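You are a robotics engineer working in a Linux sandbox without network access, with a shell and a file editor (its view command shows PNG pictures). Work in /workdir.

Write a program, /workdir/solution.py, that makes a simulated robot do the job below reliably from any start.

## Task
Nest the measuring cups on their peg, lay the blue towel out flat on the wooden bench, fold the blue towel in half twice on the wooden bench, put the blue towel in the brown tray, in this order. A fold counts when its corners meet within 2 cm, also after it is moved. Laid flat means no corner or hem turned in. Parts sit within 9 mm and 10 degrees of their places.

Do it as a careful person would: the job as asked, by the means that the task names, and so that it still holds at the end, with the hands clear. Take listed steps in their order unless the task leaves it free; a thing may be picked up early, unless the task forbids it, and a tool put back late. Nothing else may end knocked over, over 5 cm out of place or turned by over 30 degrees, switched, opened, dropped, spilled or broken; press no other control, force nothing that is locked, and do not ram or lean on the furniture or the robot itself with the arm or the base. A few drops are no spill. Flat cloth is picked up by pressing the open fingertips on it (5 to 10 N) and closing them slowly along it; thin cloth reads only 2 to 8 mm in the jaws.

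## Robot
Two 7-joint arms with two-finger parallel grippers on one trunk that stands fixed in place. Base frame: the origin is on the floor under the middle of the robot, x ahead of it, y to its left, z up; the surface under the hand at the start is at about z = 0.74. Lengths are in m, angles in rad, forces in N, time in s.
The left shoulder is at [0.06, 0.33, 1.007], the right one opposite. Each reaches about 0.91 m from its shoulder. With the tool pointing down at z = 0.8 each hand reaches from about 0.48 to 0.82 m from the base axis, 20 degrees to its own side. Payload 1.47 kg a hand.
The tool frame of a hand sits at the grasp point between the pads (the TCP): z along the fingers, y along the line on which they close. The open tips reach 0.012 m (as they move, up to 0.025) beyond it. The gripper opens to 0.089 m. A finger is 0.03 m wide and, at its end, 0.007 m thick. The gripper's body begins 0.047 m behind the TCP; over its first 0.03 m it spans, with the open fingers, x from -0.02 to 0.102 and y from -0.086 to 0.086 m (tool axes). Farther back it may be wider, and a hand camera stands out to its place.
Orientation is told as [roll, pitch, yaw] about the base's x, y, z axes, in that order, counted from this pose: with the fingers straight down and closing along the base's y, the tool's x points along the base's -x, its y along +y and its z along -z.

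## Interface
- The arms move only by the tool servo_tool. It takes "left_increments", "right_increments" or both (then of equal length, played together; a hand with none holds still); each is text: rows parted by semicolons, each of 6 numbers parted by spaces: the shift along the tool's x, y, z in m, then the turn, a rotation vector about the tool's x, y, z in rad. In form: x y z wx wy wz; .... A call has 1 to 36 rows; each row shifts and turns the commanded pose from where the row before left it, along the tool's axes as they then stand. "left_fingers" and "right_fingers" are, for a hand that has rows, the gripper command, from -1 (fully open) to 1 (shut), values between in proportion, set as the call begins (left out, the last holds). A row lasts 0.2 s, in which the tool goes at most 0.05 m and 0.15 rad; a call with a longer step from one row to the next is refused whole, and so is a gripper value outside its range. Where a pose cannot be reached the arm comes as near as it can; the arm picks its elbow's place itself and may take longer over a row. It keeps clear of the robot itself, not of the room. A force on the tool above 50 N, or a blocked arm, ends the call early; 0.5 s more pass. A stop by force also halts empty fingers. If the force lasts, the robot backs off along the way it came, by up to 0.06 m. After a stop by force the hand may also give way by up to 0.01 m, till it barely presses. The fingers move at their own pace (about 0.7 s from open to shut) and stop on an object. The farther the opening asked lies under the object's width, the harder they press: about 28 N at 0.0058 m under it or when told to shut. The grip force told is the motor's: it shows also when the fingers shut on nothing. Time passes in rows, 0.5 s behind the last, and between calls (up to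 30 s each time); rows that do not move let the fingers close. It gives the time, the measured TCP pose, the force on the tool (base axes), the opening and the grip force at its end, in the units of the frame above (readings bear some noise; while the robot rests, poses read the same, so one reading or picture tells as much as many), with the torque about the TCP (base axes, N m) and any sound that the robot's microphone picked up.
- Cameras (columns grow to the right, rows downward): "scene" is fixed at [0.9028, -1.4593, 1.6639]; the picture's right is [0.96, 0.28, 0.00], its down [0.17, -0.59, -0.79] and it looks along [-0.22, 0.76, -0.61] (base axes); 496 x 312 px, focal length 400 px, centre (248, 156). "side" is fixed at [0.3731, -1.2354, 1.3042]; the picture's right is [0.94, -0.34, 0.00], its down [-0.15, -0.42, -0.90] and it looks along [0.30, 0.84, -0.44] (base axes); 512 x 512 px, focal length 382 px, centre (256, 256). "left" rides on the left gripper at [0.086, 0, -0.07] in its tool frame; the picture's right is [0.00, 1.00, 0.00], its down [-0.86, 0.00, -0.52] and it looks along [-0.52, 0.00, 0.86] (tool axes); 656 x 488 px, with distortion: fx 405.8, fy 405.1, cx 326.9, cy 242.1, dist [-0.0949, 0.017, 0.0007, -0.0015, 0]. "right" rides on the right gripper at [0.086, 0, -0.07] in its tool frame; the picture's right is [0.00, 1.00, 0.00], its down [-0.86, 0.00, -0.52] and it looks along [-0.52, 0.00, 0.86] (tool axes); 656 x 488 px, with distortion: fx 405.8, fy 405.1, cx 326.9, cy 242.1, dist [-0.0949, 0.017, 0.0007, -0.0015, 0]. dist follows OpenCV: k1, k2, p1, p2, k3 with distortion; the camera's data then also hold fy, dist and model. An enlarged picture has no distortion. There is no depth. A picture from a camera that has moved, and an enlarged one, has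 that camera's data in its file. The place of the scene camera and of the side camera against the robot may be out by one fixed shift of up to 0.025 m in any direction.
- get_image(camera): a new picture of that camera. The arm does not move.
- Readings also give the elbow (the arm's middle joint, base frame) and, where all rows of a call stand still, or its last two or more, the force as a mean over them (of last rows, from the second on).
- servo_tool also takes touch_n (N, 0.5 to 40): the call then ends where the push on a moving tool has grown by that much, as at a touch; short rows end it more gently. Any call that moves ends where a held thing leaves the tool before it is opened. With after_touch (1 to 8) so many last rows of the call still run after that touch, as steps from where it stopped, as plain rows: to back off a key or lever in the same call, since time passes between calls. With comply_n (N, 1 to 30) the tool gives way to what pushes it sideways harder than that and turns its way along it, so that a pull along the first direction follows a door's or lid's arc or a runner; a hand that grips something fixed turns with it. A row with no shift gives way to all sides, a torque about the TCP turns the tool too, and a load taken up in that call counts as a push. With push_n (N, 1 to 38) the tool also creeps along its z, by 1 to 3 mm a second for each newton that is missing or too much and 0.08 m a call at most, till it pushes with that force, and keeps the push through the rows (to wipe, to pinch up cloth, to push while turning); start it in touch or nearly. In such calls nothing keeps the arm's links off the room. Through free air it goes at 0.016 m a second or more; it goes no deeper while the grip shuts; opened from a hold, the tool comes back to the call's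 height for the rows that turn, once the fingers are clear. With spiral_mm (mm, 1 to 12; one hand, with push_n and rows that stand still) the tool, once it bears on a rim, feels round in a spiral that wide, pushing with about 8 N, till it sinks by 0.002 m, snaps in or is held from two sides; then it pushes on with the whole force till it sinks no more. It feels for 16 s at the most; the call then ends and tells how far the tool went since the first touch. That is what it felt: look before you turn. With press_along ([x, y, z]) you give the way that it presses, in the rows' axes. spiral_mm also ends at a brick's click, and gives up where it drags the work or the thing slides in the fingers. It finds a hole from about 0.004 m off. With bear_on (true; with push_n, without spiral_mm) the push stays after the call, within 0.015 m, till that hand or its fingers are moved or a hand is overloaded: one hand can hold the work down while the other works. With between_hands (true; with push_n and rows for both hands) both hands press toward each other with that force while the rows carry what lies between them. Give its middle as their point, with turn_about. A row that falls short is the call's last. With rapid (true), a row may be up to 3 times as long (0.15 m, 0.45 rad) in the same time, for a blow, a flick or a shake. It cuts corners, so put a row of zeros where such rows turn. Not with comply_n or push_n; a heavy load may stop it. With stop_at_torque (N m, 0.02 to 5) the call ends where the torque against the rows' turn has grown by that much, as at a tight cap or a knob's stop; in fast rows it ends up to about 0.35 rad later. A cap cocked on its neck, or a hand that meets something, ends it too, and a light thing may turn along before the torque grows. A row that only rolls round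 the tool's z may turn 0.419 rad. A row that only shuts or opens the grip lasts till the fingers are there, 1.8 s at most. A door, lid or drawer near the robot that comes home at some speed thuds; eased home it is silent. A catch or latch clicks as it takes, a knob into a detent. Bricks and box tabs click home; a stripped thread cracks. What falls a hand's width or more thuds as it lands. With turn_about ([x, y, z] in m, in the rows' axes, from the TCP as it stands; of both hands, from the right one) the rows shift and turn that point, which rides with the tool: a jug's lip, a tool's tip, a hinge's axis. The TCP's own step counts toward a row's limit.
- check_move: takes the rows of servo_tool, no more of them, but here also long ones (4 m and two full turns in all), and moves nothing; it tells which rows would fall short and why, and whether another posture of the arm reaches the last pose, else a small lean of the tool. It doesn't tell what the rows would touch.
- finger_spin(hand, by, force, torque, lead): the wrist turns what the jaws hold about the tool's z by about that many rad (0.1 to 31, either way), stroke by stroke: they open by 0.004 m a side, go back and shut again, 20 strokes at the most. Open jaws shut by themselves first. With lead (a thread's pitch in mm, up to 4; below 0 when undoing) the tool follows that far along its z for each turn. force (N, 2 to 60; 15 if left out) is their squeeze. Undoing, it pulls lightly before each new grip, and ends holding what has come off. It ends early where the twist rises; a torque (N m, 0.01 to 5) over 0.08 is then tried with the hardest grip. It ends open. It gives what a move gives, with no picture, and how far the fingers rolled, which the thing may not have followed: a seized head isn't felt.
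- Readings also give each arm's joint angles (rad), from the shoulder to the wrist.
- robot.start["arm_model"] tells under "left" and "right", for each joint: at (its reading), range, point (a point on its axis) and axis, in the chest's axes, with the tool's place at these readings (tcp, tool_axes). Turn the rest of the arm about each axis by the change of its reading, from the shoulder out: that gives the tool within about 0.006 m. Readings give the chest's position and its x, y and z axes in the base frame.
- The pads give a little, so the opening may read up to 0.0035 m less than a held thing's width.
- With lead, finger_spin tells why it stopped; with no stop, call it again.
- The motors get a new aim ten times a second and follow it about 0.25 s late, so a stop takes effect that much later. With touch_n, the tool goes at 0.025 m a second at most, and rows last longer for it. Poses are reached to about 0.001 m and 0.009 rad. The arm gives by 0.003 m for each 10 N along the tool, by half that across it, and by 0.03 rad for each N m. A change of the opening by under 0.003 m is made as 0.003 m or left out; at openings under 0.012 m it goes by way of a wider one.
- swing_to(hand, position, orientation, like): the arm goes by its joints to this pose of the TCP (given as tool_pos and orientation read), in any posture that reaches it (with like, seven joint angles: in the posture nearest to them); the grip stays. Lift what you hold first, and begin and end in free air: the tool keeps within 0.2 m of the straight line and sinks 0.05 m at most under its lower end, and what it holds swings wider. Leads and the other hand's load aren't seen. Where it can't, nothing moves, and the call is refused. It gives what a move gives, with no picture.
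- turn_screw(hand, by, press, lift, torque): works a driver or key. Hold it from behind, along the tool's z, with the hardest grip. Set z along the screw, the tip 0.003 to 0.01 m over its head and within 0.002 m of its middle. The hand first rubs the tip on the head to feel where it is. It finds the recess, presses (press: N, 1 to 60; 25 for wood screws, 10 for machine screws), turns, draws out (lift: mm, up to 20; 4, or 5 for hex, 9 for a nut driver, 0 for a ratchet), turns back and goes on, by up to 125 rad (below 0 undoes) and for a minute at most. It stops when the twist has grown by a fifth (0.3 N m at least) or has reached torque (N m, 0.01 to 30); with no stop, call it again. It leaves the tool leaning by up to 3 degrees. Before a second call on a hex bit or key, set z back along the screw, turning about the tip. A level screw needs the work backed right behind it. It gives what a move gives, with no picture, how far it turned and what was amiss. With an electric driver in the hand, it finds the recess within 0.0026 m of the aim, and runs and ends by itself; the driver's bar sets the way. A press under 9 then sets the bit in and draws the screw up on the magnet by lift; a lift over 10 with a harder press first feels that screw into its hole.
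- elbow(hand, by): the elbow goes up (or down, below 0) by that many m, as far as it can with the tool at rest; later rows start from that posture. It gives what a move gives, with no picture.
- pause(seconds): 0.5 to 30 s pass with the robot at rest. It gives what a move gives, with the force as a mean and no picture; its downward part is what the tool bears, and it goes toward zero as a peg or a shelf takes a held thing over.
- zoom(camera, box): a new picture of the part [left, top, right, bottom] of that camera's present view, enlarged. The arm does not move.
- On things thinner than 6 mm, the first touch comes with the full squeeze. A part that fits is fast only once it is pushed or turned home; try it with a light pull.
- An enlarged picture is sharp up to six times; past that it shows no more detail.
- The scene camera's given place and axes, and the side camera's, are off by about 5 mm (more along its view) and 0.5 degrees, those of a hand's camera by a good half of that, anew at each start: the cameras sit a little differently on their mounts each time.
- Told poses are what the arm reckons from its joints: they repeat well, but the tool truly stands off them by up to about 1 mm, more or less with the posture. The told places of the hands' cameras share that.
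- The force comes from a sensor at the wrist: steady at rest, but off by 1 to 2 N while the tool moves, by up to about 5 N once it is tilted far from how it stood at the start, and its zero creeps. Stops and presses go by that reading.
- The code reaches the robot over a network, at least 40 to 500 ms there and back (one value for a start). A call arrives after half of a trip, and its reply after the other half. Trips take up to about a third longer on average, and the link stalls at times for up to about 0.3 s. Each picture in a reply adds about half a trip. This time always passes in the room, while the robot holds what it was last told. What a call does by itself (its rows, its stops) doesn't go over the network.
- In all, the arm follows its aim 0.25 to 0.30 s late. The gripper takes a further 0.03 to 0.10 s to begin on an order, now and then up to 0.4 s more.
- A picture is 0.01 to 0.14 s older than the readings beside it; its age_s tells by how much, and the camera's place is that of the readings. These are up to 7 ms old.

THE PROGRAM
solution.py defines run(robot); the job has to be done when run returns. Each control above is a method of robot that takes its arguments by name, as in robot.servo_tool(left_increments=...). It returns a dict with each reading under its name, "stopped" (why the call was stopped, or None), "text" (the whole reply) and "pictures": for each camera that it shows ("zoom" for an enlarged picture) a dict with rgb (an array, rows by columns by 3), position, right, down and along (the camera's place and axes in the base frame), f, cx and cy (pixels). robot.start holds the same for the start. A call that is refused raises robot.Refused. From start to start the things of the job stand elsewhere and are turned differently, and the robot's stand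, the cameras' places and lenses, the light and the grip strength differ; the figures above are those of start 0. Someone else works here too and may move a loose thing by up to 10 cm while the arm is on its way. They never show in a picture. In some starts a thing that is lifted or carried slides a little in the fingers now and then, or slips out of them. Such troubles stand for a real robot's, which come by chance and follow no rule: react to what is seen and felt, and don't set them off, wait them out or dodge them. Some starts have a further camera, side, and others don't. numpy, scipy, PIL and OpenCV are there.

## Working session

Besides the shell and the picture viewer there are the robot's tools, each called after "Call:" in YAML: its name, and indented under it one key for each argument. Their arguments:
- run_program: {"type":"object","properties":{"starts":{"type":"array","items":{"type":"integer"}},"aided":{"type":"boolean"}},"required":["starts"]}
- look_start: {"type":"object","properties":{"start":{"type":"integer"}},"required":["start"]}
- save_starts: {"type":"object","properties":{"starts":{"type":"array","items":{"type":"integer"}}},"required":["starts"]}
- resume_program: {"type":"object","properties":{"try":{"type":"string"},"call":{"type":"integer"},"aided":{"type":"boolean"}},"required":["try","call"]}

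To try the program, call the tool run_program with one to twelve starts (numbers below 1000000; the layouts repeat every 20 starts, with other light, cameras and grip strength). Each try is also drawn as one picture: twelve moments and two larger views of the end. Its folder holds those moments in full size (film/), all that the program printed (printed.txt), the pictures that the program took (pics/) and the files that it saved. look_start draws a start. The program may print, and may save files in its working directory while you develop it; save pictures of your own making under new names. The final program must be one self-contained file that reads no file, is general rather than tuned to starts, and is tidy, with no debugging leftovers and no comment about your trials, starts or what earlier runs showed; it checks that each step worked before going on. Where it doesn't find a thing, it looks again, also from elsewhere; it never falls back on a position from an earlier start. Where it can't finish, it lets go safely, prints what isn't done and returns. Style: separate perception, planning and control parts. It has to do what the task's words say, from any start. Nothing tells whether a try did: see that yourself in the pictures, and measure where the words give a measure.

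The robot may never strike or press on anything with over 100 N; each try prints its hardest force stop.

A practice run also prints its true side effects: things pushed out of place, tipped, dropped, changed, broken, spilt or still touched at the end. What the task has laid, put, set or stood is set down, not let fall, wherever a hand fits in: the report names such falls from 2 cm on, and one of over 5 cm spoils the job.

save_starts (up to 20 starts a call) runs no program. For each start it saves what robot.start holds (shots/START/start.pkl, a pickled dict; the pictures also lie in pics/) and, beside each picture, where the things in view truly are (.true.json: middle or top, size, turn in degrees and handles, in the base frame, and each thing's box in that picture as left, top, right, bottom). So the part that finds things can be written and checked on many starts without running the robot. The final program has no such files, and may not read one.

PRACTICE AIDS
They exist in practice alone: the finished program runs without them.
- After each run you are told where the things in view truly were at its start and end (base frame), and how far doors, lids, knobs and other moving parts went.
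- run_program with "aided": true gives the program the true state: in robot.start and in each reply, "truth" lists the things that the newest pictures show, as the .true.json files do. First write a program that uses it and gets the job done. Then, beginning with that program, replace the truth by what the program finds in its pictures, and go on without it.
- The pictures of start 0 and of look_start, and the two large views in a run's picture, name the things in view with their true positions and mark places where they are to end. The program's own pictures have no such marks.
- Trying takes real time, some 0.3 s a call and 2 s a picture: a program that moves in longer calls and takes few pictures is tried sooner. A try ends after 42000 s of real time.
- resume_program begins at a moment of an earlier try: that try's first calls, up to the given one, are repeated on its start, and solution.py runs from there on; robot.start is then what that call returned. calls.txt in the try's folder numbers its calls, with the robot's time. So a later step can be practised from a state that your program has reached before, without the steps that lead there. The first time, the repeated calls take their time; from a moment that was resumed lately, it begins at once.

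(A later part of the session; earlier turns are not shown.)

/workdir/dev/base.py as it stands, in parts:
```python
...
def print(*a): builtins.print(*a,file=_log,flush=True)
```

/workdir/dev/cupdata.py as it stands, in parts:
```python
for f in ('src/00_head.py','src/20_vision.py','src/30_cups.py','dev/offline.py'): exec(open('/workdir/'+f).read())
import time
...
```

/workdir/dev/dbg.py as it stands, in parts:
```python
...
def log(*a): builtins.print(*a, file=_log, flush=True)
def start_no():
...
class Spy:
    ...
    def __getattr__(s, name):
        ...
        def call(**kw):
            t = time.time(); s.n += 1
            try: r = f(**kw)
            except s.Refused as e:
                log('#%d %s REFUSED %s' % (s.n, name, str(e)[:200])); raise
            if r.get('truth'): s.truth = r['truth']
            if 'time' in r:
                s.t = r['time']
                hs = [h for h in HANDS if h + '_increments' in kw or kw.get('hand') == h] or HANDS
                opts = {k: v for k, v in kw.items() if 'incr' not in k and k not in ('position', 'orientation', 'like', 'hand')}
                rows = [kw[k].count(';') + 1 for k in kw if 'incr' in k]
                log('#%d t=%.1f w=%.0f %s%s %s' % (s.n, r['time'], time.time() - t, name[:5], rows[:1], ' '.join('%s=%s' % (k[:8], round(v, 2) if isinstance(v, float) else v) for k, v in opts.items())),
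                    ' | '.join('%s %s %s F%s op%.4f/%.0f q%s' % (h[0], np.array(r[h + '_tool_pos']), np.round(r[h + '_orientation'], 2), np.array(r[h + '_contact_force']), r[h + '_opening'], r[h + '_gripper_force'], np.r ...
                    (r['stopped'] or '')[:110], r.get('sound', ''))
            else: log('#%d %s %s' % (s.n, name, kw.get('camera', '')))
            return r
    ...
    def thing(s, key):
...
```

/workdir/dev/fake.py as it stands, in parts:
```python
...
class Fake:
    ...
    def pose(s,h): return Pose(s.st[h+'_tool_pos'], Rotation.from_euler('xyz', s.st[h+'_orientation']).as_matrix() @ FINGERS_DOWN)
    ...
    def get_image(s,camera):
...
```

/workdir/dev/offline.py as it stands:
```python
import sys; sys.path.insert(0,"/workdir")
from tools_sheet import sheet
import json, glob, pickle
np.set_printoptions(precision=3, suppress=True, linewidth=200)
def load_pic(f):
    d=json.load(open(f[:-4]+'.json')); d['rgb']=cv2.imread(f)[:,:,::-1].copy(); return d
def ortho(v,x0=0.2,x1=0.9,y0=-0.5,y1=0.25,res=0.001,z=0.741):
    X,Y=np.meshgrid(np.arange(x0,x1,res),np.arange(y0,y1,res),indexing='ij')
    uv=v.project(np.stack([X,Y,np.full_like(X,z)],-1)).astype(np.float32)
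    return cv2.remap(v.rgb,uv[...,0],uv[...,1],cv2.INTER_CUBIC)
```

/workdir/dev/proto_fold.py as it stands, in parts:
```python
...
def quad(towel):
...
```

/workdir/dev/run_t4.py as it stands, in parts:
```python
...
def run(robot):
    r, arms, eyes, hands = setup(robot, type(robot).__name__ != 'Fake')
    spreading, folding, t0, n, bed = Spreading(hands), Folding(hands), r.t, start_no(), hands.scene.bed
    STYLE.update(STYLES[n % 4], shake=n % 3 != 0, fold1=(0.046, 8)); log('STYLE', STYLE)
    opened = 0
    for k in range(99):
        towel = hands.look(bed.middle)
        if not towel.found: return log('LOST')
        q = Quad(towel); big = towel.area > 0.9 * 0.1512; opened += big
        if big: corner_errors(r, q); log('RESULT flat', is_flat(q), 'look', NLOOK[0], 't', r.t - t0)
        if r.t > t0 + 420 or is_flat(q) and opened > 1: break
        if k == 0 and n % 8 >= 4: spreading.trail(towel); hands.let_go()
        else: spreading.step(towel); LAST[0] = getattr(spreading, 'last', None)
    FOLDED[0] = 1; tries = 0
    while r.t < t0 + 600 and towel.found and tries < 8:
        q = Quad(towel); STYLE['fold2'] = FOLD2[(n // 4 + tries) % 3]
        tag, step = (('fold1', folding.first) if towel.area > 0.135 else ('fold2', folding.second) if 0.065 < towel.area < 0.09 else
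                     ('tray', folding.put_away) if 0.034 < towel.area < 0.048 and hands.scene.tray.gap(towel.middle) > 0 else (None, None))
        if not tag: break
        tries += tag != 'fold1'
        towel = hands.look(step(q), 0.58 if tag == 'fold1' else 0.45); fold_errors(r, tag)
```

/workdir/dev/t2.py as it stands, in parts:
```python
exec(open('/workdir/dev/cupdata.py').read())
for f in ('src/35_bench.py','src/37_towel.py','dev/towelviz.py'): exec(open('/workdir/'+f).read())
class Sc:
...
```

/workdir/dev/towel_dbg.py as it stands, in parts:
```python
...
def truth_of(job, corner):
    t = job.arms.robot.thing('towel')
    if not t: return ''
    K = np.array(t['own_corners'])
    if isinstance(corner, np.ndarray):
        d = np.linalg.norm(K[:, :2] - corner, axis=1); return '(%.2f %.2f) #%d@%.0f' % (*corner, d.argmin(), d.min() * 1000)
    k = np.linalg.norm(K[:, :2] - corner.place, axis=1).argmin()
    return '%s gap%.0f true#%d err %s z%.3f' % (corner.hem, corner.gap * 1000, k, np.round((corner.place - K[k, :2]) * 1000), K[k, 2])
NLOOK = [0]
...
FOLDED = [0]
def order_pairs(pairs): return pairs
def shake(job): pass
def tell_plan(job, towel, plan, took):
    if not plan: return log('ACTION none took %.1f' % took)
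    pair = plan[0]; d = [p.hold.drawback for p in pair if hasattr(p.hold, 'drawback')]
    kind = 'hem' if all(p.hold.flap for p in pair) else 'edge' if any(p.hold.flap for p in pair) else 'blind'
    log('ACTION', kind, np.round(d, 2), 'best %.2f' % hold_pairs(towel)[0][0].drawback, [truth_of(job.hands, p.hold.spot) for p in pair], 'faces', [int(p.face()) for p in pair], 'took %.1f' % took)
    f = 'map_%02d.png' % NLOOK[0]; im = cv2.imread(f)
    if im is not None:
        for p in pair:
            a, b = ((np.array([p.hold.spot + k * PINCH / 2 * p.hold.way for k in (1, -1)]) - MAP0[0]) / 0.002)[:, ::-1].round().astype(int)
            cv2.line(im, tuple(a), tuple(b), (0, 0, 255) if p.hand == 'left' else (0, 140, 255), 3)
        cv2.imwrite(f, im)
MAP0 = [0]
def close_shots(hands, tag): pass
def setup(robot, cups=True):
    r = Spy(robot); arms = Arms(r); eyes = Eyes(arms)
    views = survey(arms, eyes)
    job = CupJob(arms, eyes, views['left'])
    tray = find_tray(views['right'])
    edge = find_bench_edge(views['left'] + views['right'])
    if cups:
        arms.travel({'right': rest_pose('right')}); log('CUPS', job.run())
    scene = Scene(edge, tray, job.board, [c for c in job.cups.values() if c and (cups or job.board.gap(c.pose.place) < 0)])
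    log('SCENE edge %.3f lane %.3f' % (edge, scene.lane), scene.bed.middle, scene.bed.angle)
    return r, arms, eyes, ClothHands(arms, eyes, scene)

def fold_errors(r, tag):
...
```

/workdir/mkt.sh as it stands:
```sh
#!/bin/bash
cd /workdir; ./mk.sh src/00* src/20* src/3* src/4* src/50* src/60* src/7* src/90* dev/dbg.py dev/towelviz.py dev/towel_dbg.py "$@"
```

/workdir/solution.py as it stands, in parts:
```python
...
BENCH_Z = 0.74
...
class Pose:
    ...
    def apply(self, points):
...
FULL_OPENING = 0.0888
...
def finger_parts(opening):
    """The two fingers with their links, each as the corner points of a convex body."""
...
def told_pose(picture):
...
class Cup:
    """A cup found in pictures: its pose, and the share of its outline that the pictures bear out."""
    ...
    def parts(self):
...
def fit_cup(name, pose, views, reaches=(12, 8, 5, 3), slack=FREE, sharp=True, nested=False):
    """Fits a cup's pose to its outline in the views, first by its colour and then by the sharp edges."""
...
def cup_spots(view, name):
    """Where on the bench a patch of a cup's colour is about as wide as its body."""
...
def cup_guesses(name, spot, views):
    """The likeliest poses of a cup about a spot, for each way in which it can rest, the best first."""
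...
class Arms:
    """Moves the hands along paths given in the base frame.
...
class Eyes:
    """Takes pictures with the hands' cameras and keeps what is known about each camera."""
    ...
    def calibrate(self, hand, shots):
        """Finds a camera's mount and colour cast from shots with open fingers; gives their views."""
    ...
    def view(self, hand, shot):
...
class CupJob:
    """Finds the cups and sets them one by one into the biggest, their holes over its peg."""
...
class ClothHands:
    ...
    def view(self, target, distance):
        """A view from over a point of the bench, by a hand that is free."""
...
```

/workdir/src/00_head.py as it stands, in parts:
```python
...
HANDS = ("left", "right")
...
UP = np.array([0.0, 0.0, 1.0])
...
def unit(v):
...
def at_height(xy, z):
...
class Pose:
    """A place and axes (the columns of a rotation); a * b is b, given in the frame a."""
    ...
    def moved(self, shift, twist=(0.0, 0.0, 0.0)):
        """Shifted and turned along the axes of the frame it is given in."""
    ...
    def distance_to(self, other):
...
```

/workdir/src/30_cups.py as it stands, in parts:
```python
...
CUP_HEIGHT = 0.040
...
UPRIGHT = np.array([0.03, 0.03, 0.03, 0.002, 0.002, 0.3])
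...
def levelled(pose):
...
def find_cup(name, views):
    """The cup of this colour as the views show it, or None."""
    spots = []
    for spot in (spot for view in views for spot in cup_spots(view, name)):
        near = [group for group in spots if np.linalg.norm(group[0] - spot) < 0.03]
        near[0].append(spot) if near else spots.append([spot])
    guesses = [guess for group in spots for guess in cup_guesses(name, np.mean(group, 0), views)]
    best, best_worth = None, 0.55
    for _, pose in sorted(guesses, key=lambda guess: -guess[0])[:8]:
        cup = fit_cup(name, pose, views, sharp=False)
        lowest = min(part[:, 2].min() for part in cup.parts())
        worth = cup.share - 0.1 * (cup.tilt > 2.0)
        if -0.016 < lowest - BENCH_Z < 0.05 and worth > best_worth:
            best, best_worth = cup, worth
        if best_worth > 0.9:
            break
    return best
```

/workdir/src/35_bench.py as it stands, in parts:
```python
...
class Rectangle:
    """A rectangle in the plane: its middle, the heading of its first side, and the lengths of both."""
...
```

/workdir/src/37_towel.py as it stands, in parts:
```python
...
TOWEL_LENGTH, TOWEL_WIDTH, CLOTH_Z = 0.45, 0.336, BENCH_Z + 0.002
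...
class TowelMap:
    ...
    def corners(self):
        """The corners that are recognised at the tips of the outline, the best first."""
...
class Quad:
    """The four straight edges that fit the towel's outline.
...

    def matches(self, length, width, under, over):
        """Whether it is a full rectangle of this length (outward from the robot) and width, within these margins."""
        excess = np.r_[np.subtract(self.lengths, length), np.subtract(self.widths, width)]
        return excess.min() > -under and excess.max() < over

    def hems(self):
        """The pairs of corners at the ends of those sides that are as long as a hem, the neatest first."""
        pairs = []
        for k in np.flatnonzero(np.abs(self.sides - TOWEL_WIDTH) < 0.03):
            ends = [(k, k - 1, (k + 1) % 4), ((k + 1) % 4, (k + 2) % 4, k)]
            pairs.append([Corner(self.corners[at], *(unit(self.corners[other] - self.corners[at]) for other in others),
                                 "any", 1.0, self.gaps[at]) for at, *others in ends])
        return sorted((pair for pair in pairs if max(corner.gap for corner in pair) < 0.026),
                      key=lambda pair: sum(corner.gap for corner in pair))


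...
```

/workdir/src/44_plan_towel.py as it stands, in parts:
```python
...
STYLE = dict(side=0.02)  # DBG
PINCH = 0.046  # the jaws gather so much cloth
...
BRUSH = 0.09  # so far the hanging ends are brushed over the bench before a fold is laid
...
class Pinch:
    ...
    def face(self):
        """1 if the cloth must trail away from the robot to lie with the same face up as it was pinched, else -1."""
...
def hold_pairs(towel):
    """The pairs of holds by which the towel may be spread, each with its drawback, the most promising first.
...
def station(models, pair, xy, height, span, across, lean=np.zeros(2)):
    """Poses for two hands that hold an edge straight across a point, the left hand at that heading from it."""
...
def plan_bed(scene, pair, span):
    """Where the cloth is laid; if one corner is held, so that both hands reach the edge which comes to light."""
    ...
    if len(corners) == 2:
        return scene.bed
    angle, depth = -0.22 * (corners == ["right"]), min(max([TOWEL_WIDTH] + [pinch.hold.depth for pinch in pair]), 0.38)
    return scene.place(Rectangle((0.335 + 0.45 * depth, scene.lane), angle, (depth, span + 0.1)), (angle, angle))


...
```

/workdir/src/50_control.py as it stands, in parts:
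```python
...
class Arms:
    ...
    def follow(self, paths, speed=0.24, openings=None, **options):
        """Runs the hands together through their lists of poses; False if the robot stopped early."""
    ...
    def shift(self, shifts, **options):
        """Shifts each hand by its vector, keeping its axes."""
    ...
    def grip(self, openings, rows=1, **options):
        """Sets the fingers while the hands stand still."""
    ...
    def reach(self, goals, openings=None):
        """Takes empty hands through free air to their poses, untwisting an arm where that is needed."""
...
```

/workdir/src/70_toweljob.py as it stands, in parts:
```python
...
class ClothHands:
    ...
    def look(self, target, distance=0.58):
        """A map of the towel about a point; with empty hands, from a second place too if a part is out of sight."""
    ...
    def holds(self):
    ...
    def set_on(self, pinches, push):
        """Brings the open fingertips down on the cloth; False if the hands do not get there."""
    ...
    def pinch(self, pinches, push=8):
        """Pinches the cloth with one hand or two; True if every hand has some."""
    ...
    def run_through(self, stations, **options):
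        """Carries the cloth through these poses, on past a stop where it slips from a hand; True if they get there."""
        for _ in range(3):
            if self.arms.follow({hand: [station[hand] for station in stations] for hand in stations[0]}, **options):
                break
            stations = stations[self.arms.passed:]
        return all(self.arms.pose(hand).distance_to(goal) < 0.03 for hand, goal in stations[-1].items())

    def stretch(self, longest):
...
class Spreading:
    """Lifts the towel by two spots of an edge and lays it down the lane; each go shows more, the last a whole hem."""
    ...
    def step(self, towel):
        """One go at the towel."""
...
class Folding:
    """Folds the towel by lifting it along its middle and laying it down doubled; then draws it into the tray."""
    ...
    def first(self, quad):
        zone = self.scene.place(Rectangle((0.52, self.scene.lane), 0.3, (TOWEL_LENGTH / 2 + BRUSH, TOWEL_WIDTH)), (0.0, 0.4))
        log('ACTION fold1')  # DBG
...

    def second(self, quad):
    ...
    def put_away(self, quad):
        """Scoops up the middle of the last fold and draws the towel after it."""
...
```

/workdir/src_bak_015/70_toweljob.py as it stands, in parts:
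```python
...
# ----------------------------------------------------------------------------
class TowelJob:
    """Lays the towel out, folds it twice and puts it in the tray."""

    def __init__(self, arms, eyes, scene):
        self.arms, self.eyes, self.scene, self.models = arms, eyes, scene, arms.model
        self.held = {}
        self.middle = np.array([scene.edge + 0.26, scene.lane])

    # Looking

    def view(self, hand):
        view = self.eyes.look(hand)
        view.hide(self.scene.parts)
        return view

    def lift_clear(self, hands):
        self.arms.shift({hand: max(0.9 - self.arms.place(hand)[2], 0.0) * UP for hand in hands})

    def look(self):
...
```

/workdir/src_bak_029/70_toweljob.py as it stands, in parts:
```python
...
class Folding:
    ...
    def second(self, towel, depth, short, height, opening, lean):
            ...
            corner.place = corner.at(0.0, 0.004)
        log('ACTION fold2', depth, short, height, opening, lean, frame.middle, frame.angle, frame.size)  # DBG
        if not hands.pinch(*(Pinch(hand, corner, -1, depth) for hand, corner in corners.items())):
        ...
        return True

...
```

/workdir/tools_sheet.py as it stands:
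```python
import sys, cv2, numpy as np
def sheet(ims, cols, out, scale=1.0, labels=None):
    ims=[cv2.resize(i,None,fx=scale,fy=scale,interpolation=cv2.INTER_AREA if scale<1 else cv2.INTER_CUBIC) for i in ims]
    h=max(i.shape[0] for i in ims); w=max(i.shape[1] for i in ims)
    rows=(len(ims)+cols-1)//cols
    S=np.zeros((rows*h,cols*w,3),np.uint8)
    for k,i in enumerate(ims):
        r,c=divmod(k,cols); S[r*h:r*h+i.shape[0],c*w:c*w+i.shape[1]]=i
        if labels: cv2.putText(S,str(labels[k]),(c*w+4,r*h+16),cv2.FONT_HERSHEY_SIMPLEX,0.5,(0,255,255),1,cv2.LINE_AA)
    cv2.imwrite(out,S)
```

```bash
cd /workdir && python3 - <<'EOF'
s = open('src/70_toweljob.py').read()
s = s.replace('''        for _ in range(3):
            if self.arms.follow({hand: [station[hand] for station in stations] for hand in stations[0]}, **options):
                break
            stations = stations[self.arms.passed:]
        return all(self.arms.pose(hand).distance_to(goal) < 0.03 for hand, goal in stations[-1].items())
''', '''        def distance(station):
            return max(self.arms.pose(hand).distance_to(pose) for hand, pose in station.items())

        for _ in range(3):
            self.arms.follow({hand: [station[hand] for station in stations] for hand in stations[0]}, **options)
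            if "left the tool" not in (self.arms.state["stopped"] or ""):
                break
            stations = stations[stations.index(min(stations, key=distance)) + 1:] or stations[-1:]
        return distance(stations[-1]) < 0.04
''')
s = s.replace('''Rectangle((0.52, self.scene.lane), 0.3, (TOWEL_LENGTH / 2 + BRUSH, TOWEL_WIDTH))''', '''Rectangle((0.57 + 0.3 * self.scene.lane, self.scene.lane), 0.3, (TOWEL_LENGTH / 2 + BRUSH, TOWEL_WIDTH))''')
s += '''

class TowelJob:
    """Looks at the towel and takes the next step; where a step has gone wrong it begins anew with laying it flat."""

    def __init__(self, hands):
        self.hands, self.scene = hands, hands.scene
        self.spreading, self.folding = Spreading(hands), Folding(hands)

    def find(self, target, distance):
        """A map of the towel, which is sought about this point first; None if it is nowhere on the bench."""
        for place in [target, self.scene.bed.middle, self.scene.tray.middle, (0.7, self.scene.lane), (0.35, self.scene.lane)]:
            towel = self.hands.look(np.asarray(place), distance)
            if towel.found:
                return towel
            distance = 0.58
        return None
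'''
open('src/70_toweljob.py', 'w').write(s)

s = open('src/37_towel.py').read()
a = s.index('    def matches(self'); b = s.index('    def hems(self')
s = s[:a] + '''    def matches(self, length, width, along, across):
        """Whether it is a full rectangle of this length (outward from the robot) and width, each within its range."""
        return all(low < min(chords) - size and max(chords) - size < high for chords, size, (low, high) in
                   ((self.lengths, length, along), (self.widths, width, across)))

    def is_flat(self):
        return self.matches(TOWEL_LENGTH, TOWEL_WIDTH, (-0.011, 0.02), (-0.011, 0.02)) and self.gaps.max() < 0.012

    def is_pleated(self):
        """Whether it lies open but for a pleat across it."""
        return self.matches(TOWEL_LENGTH, TOWEL_WIDTH, (-0.07, 0.02), (-0.015, 0.02)) and self.gaps.max() < 0.016

''' + s[b:]
open('src/37_towel.py', 'w').write(s)

s = open('src/44_plan_towel.py').read()
s = s.replace('''angle, depth = -0.22 * (corners == ["right"]), min(max([TOWEL_WIDTH] + [pinch.hold.depth for pinch in pair]), 0.38)''',
'''angle = float(np.clip(3 * scene.lane - 0.05, -0.45, -0.15)) * (corners == ["right"])
    depth = min(max([TOWEL_WIDTH] + [pinch.hold.depth for pinch in pair]), 0.38)''')
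open('src/44_plan_towel.py', 'w').write(s)

s = open('dev/towel_dbg.py').read()
a = s.index('def order_pairs'); b = s.index('def setup(')
s = s[:a] + '''def tell_plan(job, towel, plan, took):
    if not plan: return log('ACTION none took %.1f' % took)
    pair = plan[0]
    kind = 'hem' if all(p.hold.depth for p in pair) else 'edge' if any(p.hold.depth for p in pair) else 'blind'
    log('ACTION', kind, '%.2f' % pair[0].cost, 'best %.2f' % hold_pairs(towel)[0][0], [truth_of(job.hands, p.hold.spot) for p in pair], 'faces', [int(p.face()) for p in pair], 'lean', [round(p.lean, 2) for p in pair], 'took %.1f' % took)
    f = 'map_%02d.png' % NLOOK[0]; im = cv2.imread(f)
    if im is not None:
        for p in pair:
            a, b = ((np.array([p.hold.spot + k * PINCH / 2 * p.hold.inward for k in (1, -1)]) - MAP0[0]) / 0.002)[:, ::-1].round().astype(int)
            cv2.line(im, tuple(a), tuple(b), (0, 0, 255) if p.hand == 'left' else (0, 140, 255), 3)
        cv2.imwrite(f, im)
MAP0 = [0]
SHOTS = []
def shot(hands, tag, which=HANDS):
    for h in which:
        p = hands.arms.robot.get_image(camera=h)['pictures'][h]
        im = p['rgb'][190:420, 97:557, ::-1].copy(); cv2.putText(im, h[0] + ' ' + tag, (3, 14), 0, 0.45, (0, 255, 255), 1)
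        SHOTS.append(im); cv2.imwrite('shot_%02d.png' % len(SHOTS), im)
    t = hands.arms.robot.thing('towel'); log('  SHOT', len(SHOTS), tag, t and t['own_corners'], t and t['top_z'])
def corner_errors(r, q):
    t = r.thing('towel')
    if t:
        K = np.array(t['own_corners']); k = np.linalg.norm(K[:, None, :2] - q.corners, axis=2).argmin(1); inward = np.sign(q.middle - q.corners[k])
        log('  CORNERS', np.round(np.c_[(K[:, :2] - q.corners[k]) * inward, K[:, 2] - 0.741] * 1000).astype(int).tolist(), 'near', [int(x) for x in np.flatnonzero(K[:, 0] < q.middle[0])])
''' + s[b:]
open('dev/towel_dbg.py', 'w').write(s)
EOF
cat > dev/run_t5.py <<'EOF'
VARIANTS = [('drag', 0.046, 8, 0.03, 0.07), ('drag', 0.046, 14, 0.042, 0.095), ('drag', 0.068, 12, 0.03, 0.095), ('tent', 0.046, 8, 0.08, 0.015)]
def layer_gather(r, quad, tag):
    t = r.thing('towel')
    if t:
        K = np.array(t['own_corners']); d = [np.linalg.norm((K[a] - K[b])[:2]) for a, b in ((0, 3), (1, 2))]
        log('  GATHER', tag, 'white %.0f blue %.0f' % (1000 * (0.336 - d[0]), 1000 * (0.336 - d[1])), 'z', np.round((K[:, 2] - 0.741) * 1000))
def pinch_doubled(self, quad):
    hands, arms = self.hands, self.arms
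    kind, opening, push, a, b = STYLE['fold2']; log('ACTION fold2', *STYLE['fold2'])
    ends = quad.middles[[3, 1]].copy(); way = unit(ends[1] - ends[0])
    if kind == 'tent': ends[0] += b * way
    far, near = self.pair(ends, (-1, 1), opening)
    layer_gather(arms.robot, quad, 'before')
    if kind == 'drag':
        if not hands.set_on([far, near], push): return False
        arms.grip({'left': opening, 'right': 0.0}, rows=4, push_n=push)
        arms.shift({h: at_height(b * way, 0.0) for h in HANDS}, speed=a, openings={h: 0.0 for h in HANDS}, push_n=push)
        if arms.opening('left') > 0.008: arms.grip({h: 0.0 for h in HANDS}, rows=2, push_n=push)
    else:
        if not arms.reach({p.hand: p.pose.moved(0.11 * UP) for p in (far, near)}, {h: opening for h in HANDS}): return False
        arms.follow({'right': [near.pose.moved(0.05 * UP), near.pose.moved(0.008 * UP)]}, speed=0.12)
        arms.grip({'right': opening}, rows=4, push_n=push); arms.grip({'right': 0.0}, rows=4, push_n=push)
        up = at_height(-way * (0.19 - np.sqrt(0.19 ** 2 - a * a)), a)
        arms.shift({'right': up}, speed=0.1); shot(hands, 'tent', ['left'])
        arms.follow({'left': [far.pose.moved(0.05 * UP), far.pose.moved(0.008 * UP)]}, speed=0.12)
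        arms.grip({'left': opening}, rows=4, push_n=push); arms.grip({'left': 0.0}, rows=4, push_n=push)
        arms.shift({'right': -up}, speed=0.1); hands.held = {'left': far, 'right': near}
    arms.shift({h: 0.02 * UP for h in HANDS}, speed=0.1)
    log('  PINCH', {h: arms.opening(h) for h in HANDS}); shot(hands, '%s %s %s' % (kind, opening, push), ['left']); layer_gather(arms.robot, quad, 'after')
    return hands.holds()
Folding.pinch_doubled = pinch_doubled
def run(robot):
    r, arms, eyes, hands = setup(robot, type(robot).__name__ != 'Fake')
    job, t0, n, scene = TowelJob(hands), r.t, start_no(), hands.scene
    STYLE.update(side=(0.02, 0.032)[n % 2]); log('STYLE', STYLE)
    stage, target, cycle, irons = None, scene.bed.middle, n // 2, 0
    while r.t < t0 + (640 if stage is None else 720):
        FOLDED[0] = stage is not None
        towel = job.find(target, 0.58 if stage in (None, 1) else 0.45)
        if not towel: return log('LOST')
        q = Quad(towel)
        if stage: fold_errors(r, ('fold1', 'fold2', 'tray')[stage - 1])
        elif towel.area > 0.88 * 0.1512: corner_errors(r, q); log('RESULT flat', q.is_flat(), q.is_pleated(), 'look', NLOOK[0], 't', r.t - t0)
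        if stage is None and (q.is_flat() or q.is_pleated() and irons >= 2):
            if not q.is_flat():
                neat = [0, 3] if job.spreading.pleats == [True] else [1, 2]
                q.middles[[0, 2]] = q.corners[neat] + 0.225 * unit(q.middle - q.corners[neat].mean(0))
            stage, target, irons = 1, job.folding.first(q), 0; job.spreading.pleats = []
        elif stage == 1 and 0.068 < towel.area < 0.088:
            STYLE['fold2'] = VARIANTS[cycle % 4]; cycle += 1
            stage, target = 2, job.folding.second(q)
        elif stage == 2 and 0.034 < towel.area < 0.046:
            stage, target = 3, job.folding.put_away(q)
        else:
            irons = irons + 1 if job.spreading.pleats and q.is_pleated() else 0
            job.spreading.step(towel); stage, target = None, scene.bed.middle
EOF
./mkt.sh dev/run_t5.py; P=030_start1/pics; timeout 500 python3 dev/fake.py 030_start1 $P/015_right.png $P/131_right.png $P/055_right.png $P/197_right.png $P/282_right.png $P/301_right.png 2>&1 | tail -20; grep -v '^#' tmp/fake_start1/log.txt | cut -c1-200 | head -70
```

```text
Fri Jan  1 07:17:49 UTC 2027
OUT OF REACH left [ 0.588 -0.096  0.79 ] [-0.105  0.283 -0.953]
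OUT OF REACH left [ 0.588 -0.096  0.79 ] [-0.105  0.283 -0.953]
OUT OF REACH left [ 0.588 -0.096  0.9  ] [-0.105  0.283 -0.953]
OUT OF REACH left [ 0.588 -0.096  0.79 ] [-0.105  0.283 -0.953]
OUT OF REACH left [ 0.588 -0.096  0.79 ] [-0.105  0.283 -0.953]
OUT OF REACH left [ 0.588 -0.096  0.9  ] [-0.105  0.283 -0.953]
OUT OF REACH left [ 0.584 -0.086  0.79 ] [-0.105  0.283 -0.953]
OUT OF REACH left [ 0.584 -0.086  0.79 ] [-0.105  0.283 -0.953]
OUT OF REACH left [ 0.584 -0.086  0.9  ] [-0.105  0.283 -0.953]
OUT OF REACH left [ 0.582 -0.099  0.79 ] [-0.106  0.283 -0.953]
OUT OF REACH left [ 0.582 -0.099  0.79 ] [-0.106  0.283 -0.953]
OUT OF REACH left [ 0.582 -0.099  0.9  ] [-0.106  0.283 -0.953]
SCENE edge 0.264 lane -0.058 [ 0.525 -0.058] 0.0
STYLE {'side': 0.032}
LOOK 1 call 13 t=14 held [] area 0.290 open None [] None
ACTION blind 0.96 best 0.85 ['', ''] faces [-1, -1] lean [np.float64(0.0), np.float64(0.0)] took 0.8
  PINCH {'left': 0.0035, 'right': 0.0035}
  SPAN 0.336 of 0.336 [0. 0. 0.] [0. 0. 0.]
LOOK 2 call 29 t=47 held [] area 0.612 open None [('0.84', '')] None
ACTION edge 0.06 best -0.24 ['', ''] faces [-1, -1] lean [np.float64(0.3), np.float64(0.0)] took 1.1
  PINCH {'left': 0.0035, 'right': 0.0035}
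  SPAN 0.336 of 0.336 [0. 0. 0.] [0. 0. 0.]
LOOK 3 call 46 t=77 held [] area 0.638 open None [('0.98', ''), ('0.93', '')] None
ACTION edge -0.26 best -0.79 ['', ''] faces [1, 1] lean [np.float64(0.0), np.float64(0.0)] took 0.5
  PINCH {'left': 0.0035, 'right': 0.0035}
  SPAN 0.336 of 0.336 [0. 0. 0.] [0. 0. 0.]
LOOK 4 call 62 t=110 held [] area 0.998 open None [('0.97', ''), ('0.95', ''), ('0.97', '')] None
  QUAD sides [0.454 0.335 0.454 0.334] gaps [24.  3. 11.  6.] len [450 454 454 454 454 452 454 454 456 456] wid [332 336 334 332 334 333 336 334 334 338]
RESULT flat False False look 4 t 100.99999999999997
ACTION hem -0.89 best -0.89 ['', ''] faces [1, 1] lean [np.float64(0.0), np.float64(0.0)] took 0.1
  PINCH {'left': 0.0035, 'right': 0.0035}
  SPAN 0.272 of 0.272 [0. 0. 0.] [0. 0. 0.]
LOOK 5 call 78 t=135 held [] area 1.009 open None [('0.98', ''), ('0.94', ''), ('0.98', ''), ('0.96', '')] None
  QUAD sides [0.458 0.335 0.458 0.333] gaps [10.  8. 10.  8.] len [456 458 458 456 458 458 458 458 458 460] wid [334 336 332 334 334 332 334 334 336 338]
RESULT flat True True look 5 t 126.19999999999997
ACTION fold1
  PINCH {'left': 0.0035, 'right': 0.0035}
LOOK 6 call 95 t=158 held [] area 0.521 open None  None
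  QUAD sides [0.233 0.334 0.231 0.346] gaps [11.  4.  2.  7.] len [231 233 232 233 231 231 232 232 232 232] wid [345 345 343 342 339 337 337 337 335 338]
ACTION fold2 drag 0.046 8 0.03 0.07
  PINCH {'left': 0.0035, 'right': 0.0035}
  SHOT 1 drag 0.046 8 None None
LOOK 7 call 116 t=189 held [] area 0.290 open None  None
  QUAD sides [0.172 0.195 0.233 0.236] gaps [ 1. 30.  7. 49.] len [148 151 217 222 219 232 238 227 218 193] wid [208 240 250 249 240 227 209 188 215 197]
ACTION carry [ 0.435 -0.125] [-0.452 -0.892]
  PINCH 0.0035
  SHOT 2 scooped None None
LOOK 8 call 132 t=214 held [] area 0.612 open None  None
  QUAD sides [0.24  0.273 0.53  0.284] gaps [15. 12. 34. 65.] len [323 327 331 351 370 398 420 433 442 440] wid [255 262 251 242 234 231 228 235 244 254]
ACTION edge 0.06 best -0.24 ['', ''] faces [-1, -1] lean [np.float64(0.3), np.float64(0.0)] took 1.6
  PINCH {'left': 0.0035, 'right': 0.0035}
  SPAN 0.336 of 0.336 [0. 0. 0.] [0. 0. 0.]
LOOK 9 call 148 t=241 held [] area 0.638 open None [('0.98', ''), ('0.93', '')] None
ACTION edge -0.26 best -0.79 ['', ''] faces [1, 1] lean [np.float64(0.0), np.float64(0.0)] took 0.5
  PINCH {'left': 0.0035, 'right': 0.0035}
  SPAN 0.336 of 0.336 [0. 0. 0.] [0. 0. 0.]
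LOOK 10 call 164 t=273 held [] area 0.998 open None [('0.97', ''), ('0.95', ''), ('0.97', '')] None
  QUAD sides [0.454 0.335 0.454 0.334] gaps [24.  3. 11.  6.] len [450 454 454 454 454 452 454 454 456 456] wid [332 336 334 332 334 333 336 334 334 338]
RESULT flat False False look 10 t 264.79999999999995
ACTION hem -0.89 best -0.89 ['', ''] faces [1, 1] lean [np.float64(0.0), np.float64(0.0)] took 0.1
  PINCH {'left': 0.0035, 'right': 0.0035}
  SPAN 0.272 of 0.272 [0. 0. 0.] [0. 0. 0.]
LOOK 11 call 180 t=299 held [] area 1.009 open None [('0.98', ''), ('0.94', ''), ('0.98', ''), ('0.96', '')] None
  QUAD sides [0.458 0.335 0.458 0.333] gaps [10.  8. 10.  8.] len [456 458 458 456 458 458 458 458 458 460] wid [334 336 332 334 334 332 334 334 336 338]
RESULT flat True True look 11 t 289.99999999999994
ACTION fold1
  PINCH {'left': 0.0035, 'right': 0.0035}
LOOK 12 call 197 t=322 held [] area 0.521 open None  None
  QUAD sides [0.233 0.334 0.231 0.346] gaps [11.  4.  2.  7.] len [231 233 232 233 231 231 232 232 232 232] wid [345 345 343 342 339 337 337 337 335 338]
ACTION fold2 drag 0.046 14 0.042 0.095
  PINCH {'left': 0.0035, 'right': 0.0035}
  SHOT 3 drag 0.046 14 None None
LOOK 13 call 218 t=353 held [] area 0.290 open None  None
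  QUAD sides [0.172 0.195 0.233 0.236] gaps [ 1. 30.  7. 49.] len [148 151 217 222 219 232 238 227 218 193] wid [208 240 250 249 240 227 209 188 215 197]
ACTION carry [ 0.435 -0.125] [-0.452 -0.892]
  PINCH 0.0035
  SHOT 4 scooped None None
LOOK 14 call 234 t=377 held [] area 0.612 open None  None
  QUAD sides [0.24  0.273 0.53  0.284] gaps [15. 12. 34. 65.] len [323 327 331 351 370 398 420 433 442 440] wid [255 262 251 242 234 231 228 235 244 254]
ACTION edge 0.06 best -0.24 ['', ''] faces [-1, -1] lean [np.float64(0.3), np.float64(0.0)] took 1.6
  PINCH {'left': 0.0035, 'right': 0.0035}
  SPAN 0.336 of 0.336 [0. 0. 0.] [0. 0. 0.]
```

```bash
cd /workdir && grep -v '^#' runs/032_start2/log.txt | cut -c1-220 | head -50; grep -n "get_image" runs/032_start2/log.txt | head -30 | tr '\n' ' '; ls runs/032_start2/pics | head -40 | tr '\n' ' '
```

```text
  refit yellow share 0.79 at [342.612 318.788 792.935] tilt 0.3 yaw 68.2 | err [-0.5 -1.9  1.1] yaw 0.2 truetilt 0
  hold (array([0.066, 0.   , 0.018]), array([-1.,  0.,  0.]), array([ 0.,  0., -1.]), array([-0.159, -0.227, -0.   ,  2.797, -0.01 ,  0.573, -2.103]))
  pregrasp yellow share 0.96 at [342.47  319.528 792.132] tilt 0.3 yaw 68.2 | err [-0.7 -1.3  0. ] yaw 0.2 truetilt 0
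  refit yellow share 0.29 at [362.13  302.136 774.286] tilt 24.2 yaw 82.7 | err [-14.1 -11.7 -12.1] yaw 14.7 truetilt 0
  search yellow share 0.99 at [379.946 317.963 770.713] tilt 172.4 yaw 68.4 | err [ 0.2  0.3 21. ] yaw 0.4 truetilt 0
  refit yellow share 0.80 at [380.635 317.233 760.797] tilt 166.4 yaw 69.3 | err [-1.  -2.7 14.1] yaw 1.3 truetilt 0
  lying share 0.73 at [379.172 320.017 762.82 ] tilt 166.9 yaw 68.6 | err [ 0.1 -1.7 16.9] yaw 0.6 truetilt 0
  hold None
  refit yellow share 0.72 at [381.155 317.635 761.184] tilt 166.7 yaw 69.3 | err [-0.3 -2.4 14.5] yaw 1.3 truetilt 0
  lying share 0.72 at [379.377 320.157 762.504] tilt 166.9 yaw 68.8 | err [-0.  -1.4 16.6] yaw 0.8 truetilt 0
  hold None
  refit yellow share 0.73 at [381.428 317.838 761.51 ] tilt 165.6 yaw 69.4 | err [-0.4 -2.5 15.2] yaw 1.4 truetilt 0
  lying share 0.74 at [378.958 320.288 762.592] tilt 166.7 yaw 68.5 | err [-0.1 -1.5 16.8] yaw 0.5 truetilt 0
  hold None
  refit yellow share 0.73 at [381.256 317.913 761.603] tilt 166.6 yaw 69.2 | err [-0.2 -2.2 15. ] yaw 1.2 truetilt 0
  lying share 0.73 at [379.283 320.302 762.592] tilt 166.2 yaw 68.4 | err [ 0.2 -1.7 17. ] yaw 0.4 truetilt 0
  hold None
  refit yellow share 0.70 at [380.963 317.713 761.49 ] tilt 166.7 yaw 69.3 | err [-0.5 -2.2 14.7] yaw 1.3 truetilt 0
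  lying share 0.77 at [379.07  320.723 762.991] tilt 165.5 yaw 68.0 | err [ 0.2 -1.7 17.7] yaw 0.0 truetilt 0
  hold None
CUPS False
SCENE edge 0.216 lane -0.088 [ 0.525 -0.088] 0.0
STYLE {'slant': 0, 'flap': 0.045, 'side_flap': 0.02, 'iron': True, 'shake': True, 'fold1': (0.046, 8)}
LOOK 1 call 69 t=121 held [] area 0.274 open 0.27 [] [[0.498, -0.135, 0.741], [0.423, 0.003, 0.752], [0.448, -0.01, 0.762], [0.335, -0.171, 0.742]]
ACTION blind [0.87] best 0.81 ['(0.44 0.05) #1@47', '(0.45 -0.13) #0@45'] faces [-1, -1] took 0.2
  PINCH {'left': 0.0028, 'right': 0.0044}
  SPAN 0.332 of 0.331 [-0.1  0.4 -0.1] [0.  0.2 0.3]
   TOWEL open 0.17 top 1.297 [[0.421, -0.26, 1.254], [0.397, -0.029, 1.04], [0.407, 0.063, 1.239], [0.386, -0.195, 1.038]] {}
  SHAKEN
   TOWEL open 0.17 top 1.296 [[0.421, -0.26, 1.253], [0.397, -0.027, 1.038], [0.407, 0.063, 1.239], [0.392, -0.198, 1.036]] {}
LOOK 2 call 84 t=161 held [] area 0.482 open 0.48 [('0.99', 'white gap25 true#3 err [-35. -29.] z0.741')] [[0.767, -0.279, 0.741], [0.551, -0.035, 0.741], [0.742, 0.046, 0.741], [0.516, -0.217, 0.741]]
ACTION edge [0.13] best 0.13 ['(0.55 -0.02) #1@14', '(0.52 -0.22) #3@4'] faces [1, 1] took 0.1
  PINCH {'left': 0.0023, 'right': 0.0023}
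  SPAN 0.192 of 0.331 [-1.6 -2.9 -0.4] [0.8 3.3 0.9]
   TOWEL open 0.17 top 1.285 [[0.61, -0.278, 1.012], [0.533, 0.023, 0.906], [0.604, 0.003, 1.092], [0.549, -0.182, 1.26]] {}
  SHAKEN
   TOWEL open 0.18 top 1.284 [[0.604, -0.28, 1.011], [0.533, 0.011, 0.905], [0.606, 0.024, 1.089], [0.549, -0.182, 1.259]] {}
LOOK 3 call 107 t=210 held [] area 0.654 open 0.64 [('0.97', 'white gap10 true#0 err [ -4. -11.] z0.743')] [[0.569, -0.315, 0.743], [0.599, -0.01, 0.741], [0.545, 0.009, 0.751], [0.32, -0.167, 0.743]]
ACTION blind [0.67] best -0.10 ['(0.34 -0.19) #3@28', '(0.51 -0.28) #0@70'] faces [1, 1] took 1.0
  PINCH {'left': 0.0, 'right': 0.0028}
LOOK 4 call 116 t=235 held [] area 0.629 open 0.62 [('0.94', 'white gap8 true#0 err [ 0. -8.] z0.744')] [[0.545, -0.313, 0.744], [0.599, -0.01, 0.741], [0.546, 0.007, 0.751], [0.335, -0.17, 0.741]]
ACTION blind [0.76] best -0.12 ['(0.39 0.02) #2@157', '(0.65 -0.03) #1@55'] faces [-1, -1] took 0.9
  PINCH {'left': 0.0028, 'right': 0.0037}
  SPAN 0.272 of 0.331 [ 0.5 -2.5  0. ] [-0.1  2.9 -0.3]
   TOWEL open 0.13 top 1.289 [[0.38, -0.171, 0.982], [0.407, -0.184, 1.214], [0.393, -0.02, 1.107], [0.347, 0.064, 1.092]] {}
  SHAKEN
   TOWEL open 0.12 top 1.29 [[0.381, -0.17, 0.983], [0.407, -0.183, 1.214], [0.391, -0.02, 1.107], [0.348, 0.067, 1.092]] {}
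LOOK 5 call 131 t=278 held [] area 0.592 open 0.58 [('0.97', 'white gap6 true#0 err [-2. -4.] z0.741'), ('0.99', 'white gap10 true#3 err [ 1. 42.] z0.743')] [[0.343, -0.192, 0.741], [0.646, -0.196, 0.741], [0.494, -0.027
ACTION hem [-1.] best -1.00 ['(0.48 0.06) #3@60', '(0.41 -0.19) #0@69'] faces [1, 1] took 0.1
  PINCH {'left': 0.0021, 'right': 0.0023}
1:#1 get_image left 2:#2 get_image right 4:#4 get_image left 5:#5 get_image right 7:#7 get_image left 8:#8 get_image right 10:#10 get_image left 11:#11 get_image right 14:#14 get_image left 19:#17 get_image left 28:#25 get_image left 31:#27 get_image left 34:#29 get_image left 37:#31 get_image left 39:#33 get_image left 41:#35 get_image left 45:#37 get_image left 48:#39 get_image left 50:#41 get_image left 52:#43 get_image left 56:#45 get_image left 59:#47 get_image left 61:#49 get_image left 63:#51 get_image left 67:#53 get_image left 70:#55 get_image left 72:#57 get_image left 74:#59 get_image left 78:#61 get_image left 81:#63 get_image left 000_left.json 000_left.png 000_right.json 000_right.png 000_scene.json 000_scene.png 000_side.json 000_side.png 001_left.json 001_left.png 002_right.json 002_right.png 004_left.json 004_left.png 005_right.json 005_right.png 008_left.json 008_left.png 009_right.json 009_right.png 011_left.json 011_left.png 012_right.json 012_right.png 016_left.json 016_left.png 020_left.json 020_left.png 030_left.json 030_left.png 033_left.json 033_left.png 035_left.json 035_left.png 038_left.json 038_left.png 040_left.json 040_left.png 043_left.json 043_left.png 
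```

```bash
cd /workdir && cat > tmp/c1.py <<'EOF'
import sys,os
os.chdir('/workdir/tmp/fake_start1')
exec(open('/workdir/solution.py').read()); exec(open('/workdir/dev/offline.py').read())
def eyes_of(d, s):
    first=pickle.load(open('/workdir/shots/%d/start.pkl'%(s%20),'rb'))
    class R: start=first
    arms=Arms(R); eyes=Eyes(arms); views={}
    for hand in HANDS:
        pics=[load_pic(f) for f in sorted(glob.glob(d+'/pics/*_%s.png'%hand))[1:5]]
        tools=[told_pose(p)*eyes.tool_in_camera[hand] for p in pics]
        views[hand]=eyes.calibrate(hand,[(p,t,[t.apply(part) for part in finger_parts(FULL_OPENING)]) for p,t in zip(pics,tools)])[1:]
    return arms,eyes,views
def view_of(eyes,f):
    hand=f.split('_')[-1][:-4]; p=load_pic(f); t=told_pose(p)*eyes.tool_in_camera[hand]
    return eyes.view(hand,(p,t,[t.apply(part) for part in finger_parts(FULL_OPENING)]))
if __name__=='__main__':
    d='/workdir/runs/032_start2'; arms,eyes,views=eyes_of(d,2); CupJob(arms,eyes,views['left'])
    v=view_of(eyes,d+'/pics/033_left.png'); name='yellow'
    for spot in cup_spots(v,name):
        print(spot)
        for sc,pose in cup_guesses(name,spot,[v]):
            cup=fit_cup(name,pose,[v],sharp=False); print('  %.2f'%sc,'tilt0 %.1f'%Cup(name,pose).tilt,'->',cup.pose.place,'tilt %.2f share %.2f low %.3f'%(cup.tilt,cup.share,min(p[:,2].min() for p in cup.parts())-BENCH_Z))
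EOF
python3 tmp/c1.py
```

```text
[0.386 0.339 0.77 ]
  0.63 tilt0 1.6 -> [0.409 0.343 0.747] tilt 1.56 share 0.15 low -0.062
  0.58 tilt0 1.6 -> [0.376 0.357 0.751] tilt 1.60 share 0.15 low -0.056
  0.56 tilt0 0.3 -> [0.376 0.317 0.803] tilt 0.31 share 0.74 low 0.013
  0.55 tilt0 3.1 -> [0.38  0.318 0.771] tilt 3.01 share 0.99 low 0.025
  0.45 tilt0 0.0 -> [0.375 0.316 0.802] tilt 0.28 share 0.81 low 0.013
```

View /workdir/runs/032_start2/pics/033_left.png

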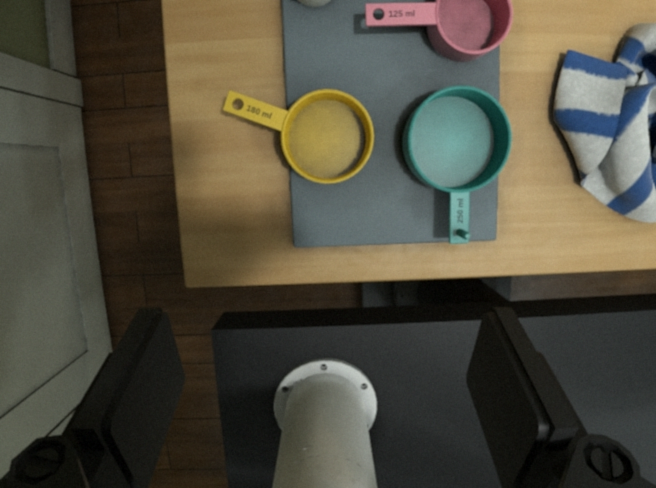

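```bash
cd /workdir && python3 - <<'EOF'
s = open('src/30_cups.py').read()
s = s.replace('''        if best_worth > 0.9:
            break
    return best
''', '''        if best_worth > 0.9:
            break
    if best and best.tilt > 0.16:
        upright = Pose(at_height(best.pose.place, BENCH_Z + CUP_HEIGHT + 0.006), best.pose.axes)
        level = fit_cup(name, levelled(upright), views, slack=UPRIGHT, sharp=False)
        best = level if level.share > best_worth else best
    return best
''')
open('src/30_cups.py', 'w').write(s)
EOF
./mkt.sh dev/run_t5.py; cat >> tmp/c1.py <<'EOF'
    c=find_cup(name,[v]); print(c.pose.place,c.tilt,c.share)
EOF
python3 tmp/c1.py | tail -1; cat dev/test_cups.py | head -30
```

```text
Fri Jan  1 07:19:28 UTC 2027
[0.377 0.316 0.793] 0.00014088734764048502 0.9903846153846154
exec(open('/workdir/dev/cupdata.py').read())
ims=[];E=[]
for s in STARTS:
    V,T,m=run_views(s); f=lambda m:(np.r_[m.place,turn_vector(m.axes)]*1000).round(1); m0=f(m.pose)
    t0=time.time(); C=[find_cup(n,V[:3]) for n in N]; refine_mount(m,V[:3],[c for c in C if c]); C=[find_cup(n,V[:3]) for n in N]; print("%.1fs"%(time.time()-t0),end=" "); print(s,m0,f(m.pose),[c and round(float(c.share),2) for c in C])
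    for v in V: v.pose=v.told*m.pose
    for k,(n,c) in enumerate(zip(N,C)):
        tp=true_pose(T[n],n)
        if c is None: print('   ',n,'NONE'); continue
        c1=fit_cup(n,c.pose,V[:3],(5,3)); c2=fit_cup(n,c1.pose,V[:3]+[V[3+k]],(5,3)); c3=fit_cup(n,c1.pose,[V[3+k]],(5,3)); C[k]=c2
        if not T[n]['tilt']:
            e=[np.r_[(x.pose.place-tp.place)*1000,np.degrees(x.tilt),np.degrees(wrap(heading(x.pose.axes[:,0])-heading(tp.axes[:,0]))),x.share] for x in (c1,c2,c3)]; E.append(e)
            if abs(e[1][:5]).max()>1.8 or abs(e[2][:5]).max()>3: print('     ',n,np.round(e,1).tolist())
    ims.append(draw(V[0],C))
print(np.mean(E,0)); print(np.std(E,0))
sheet(ims[:6],3,'/workdir/tmp/a.png',1.0)
```

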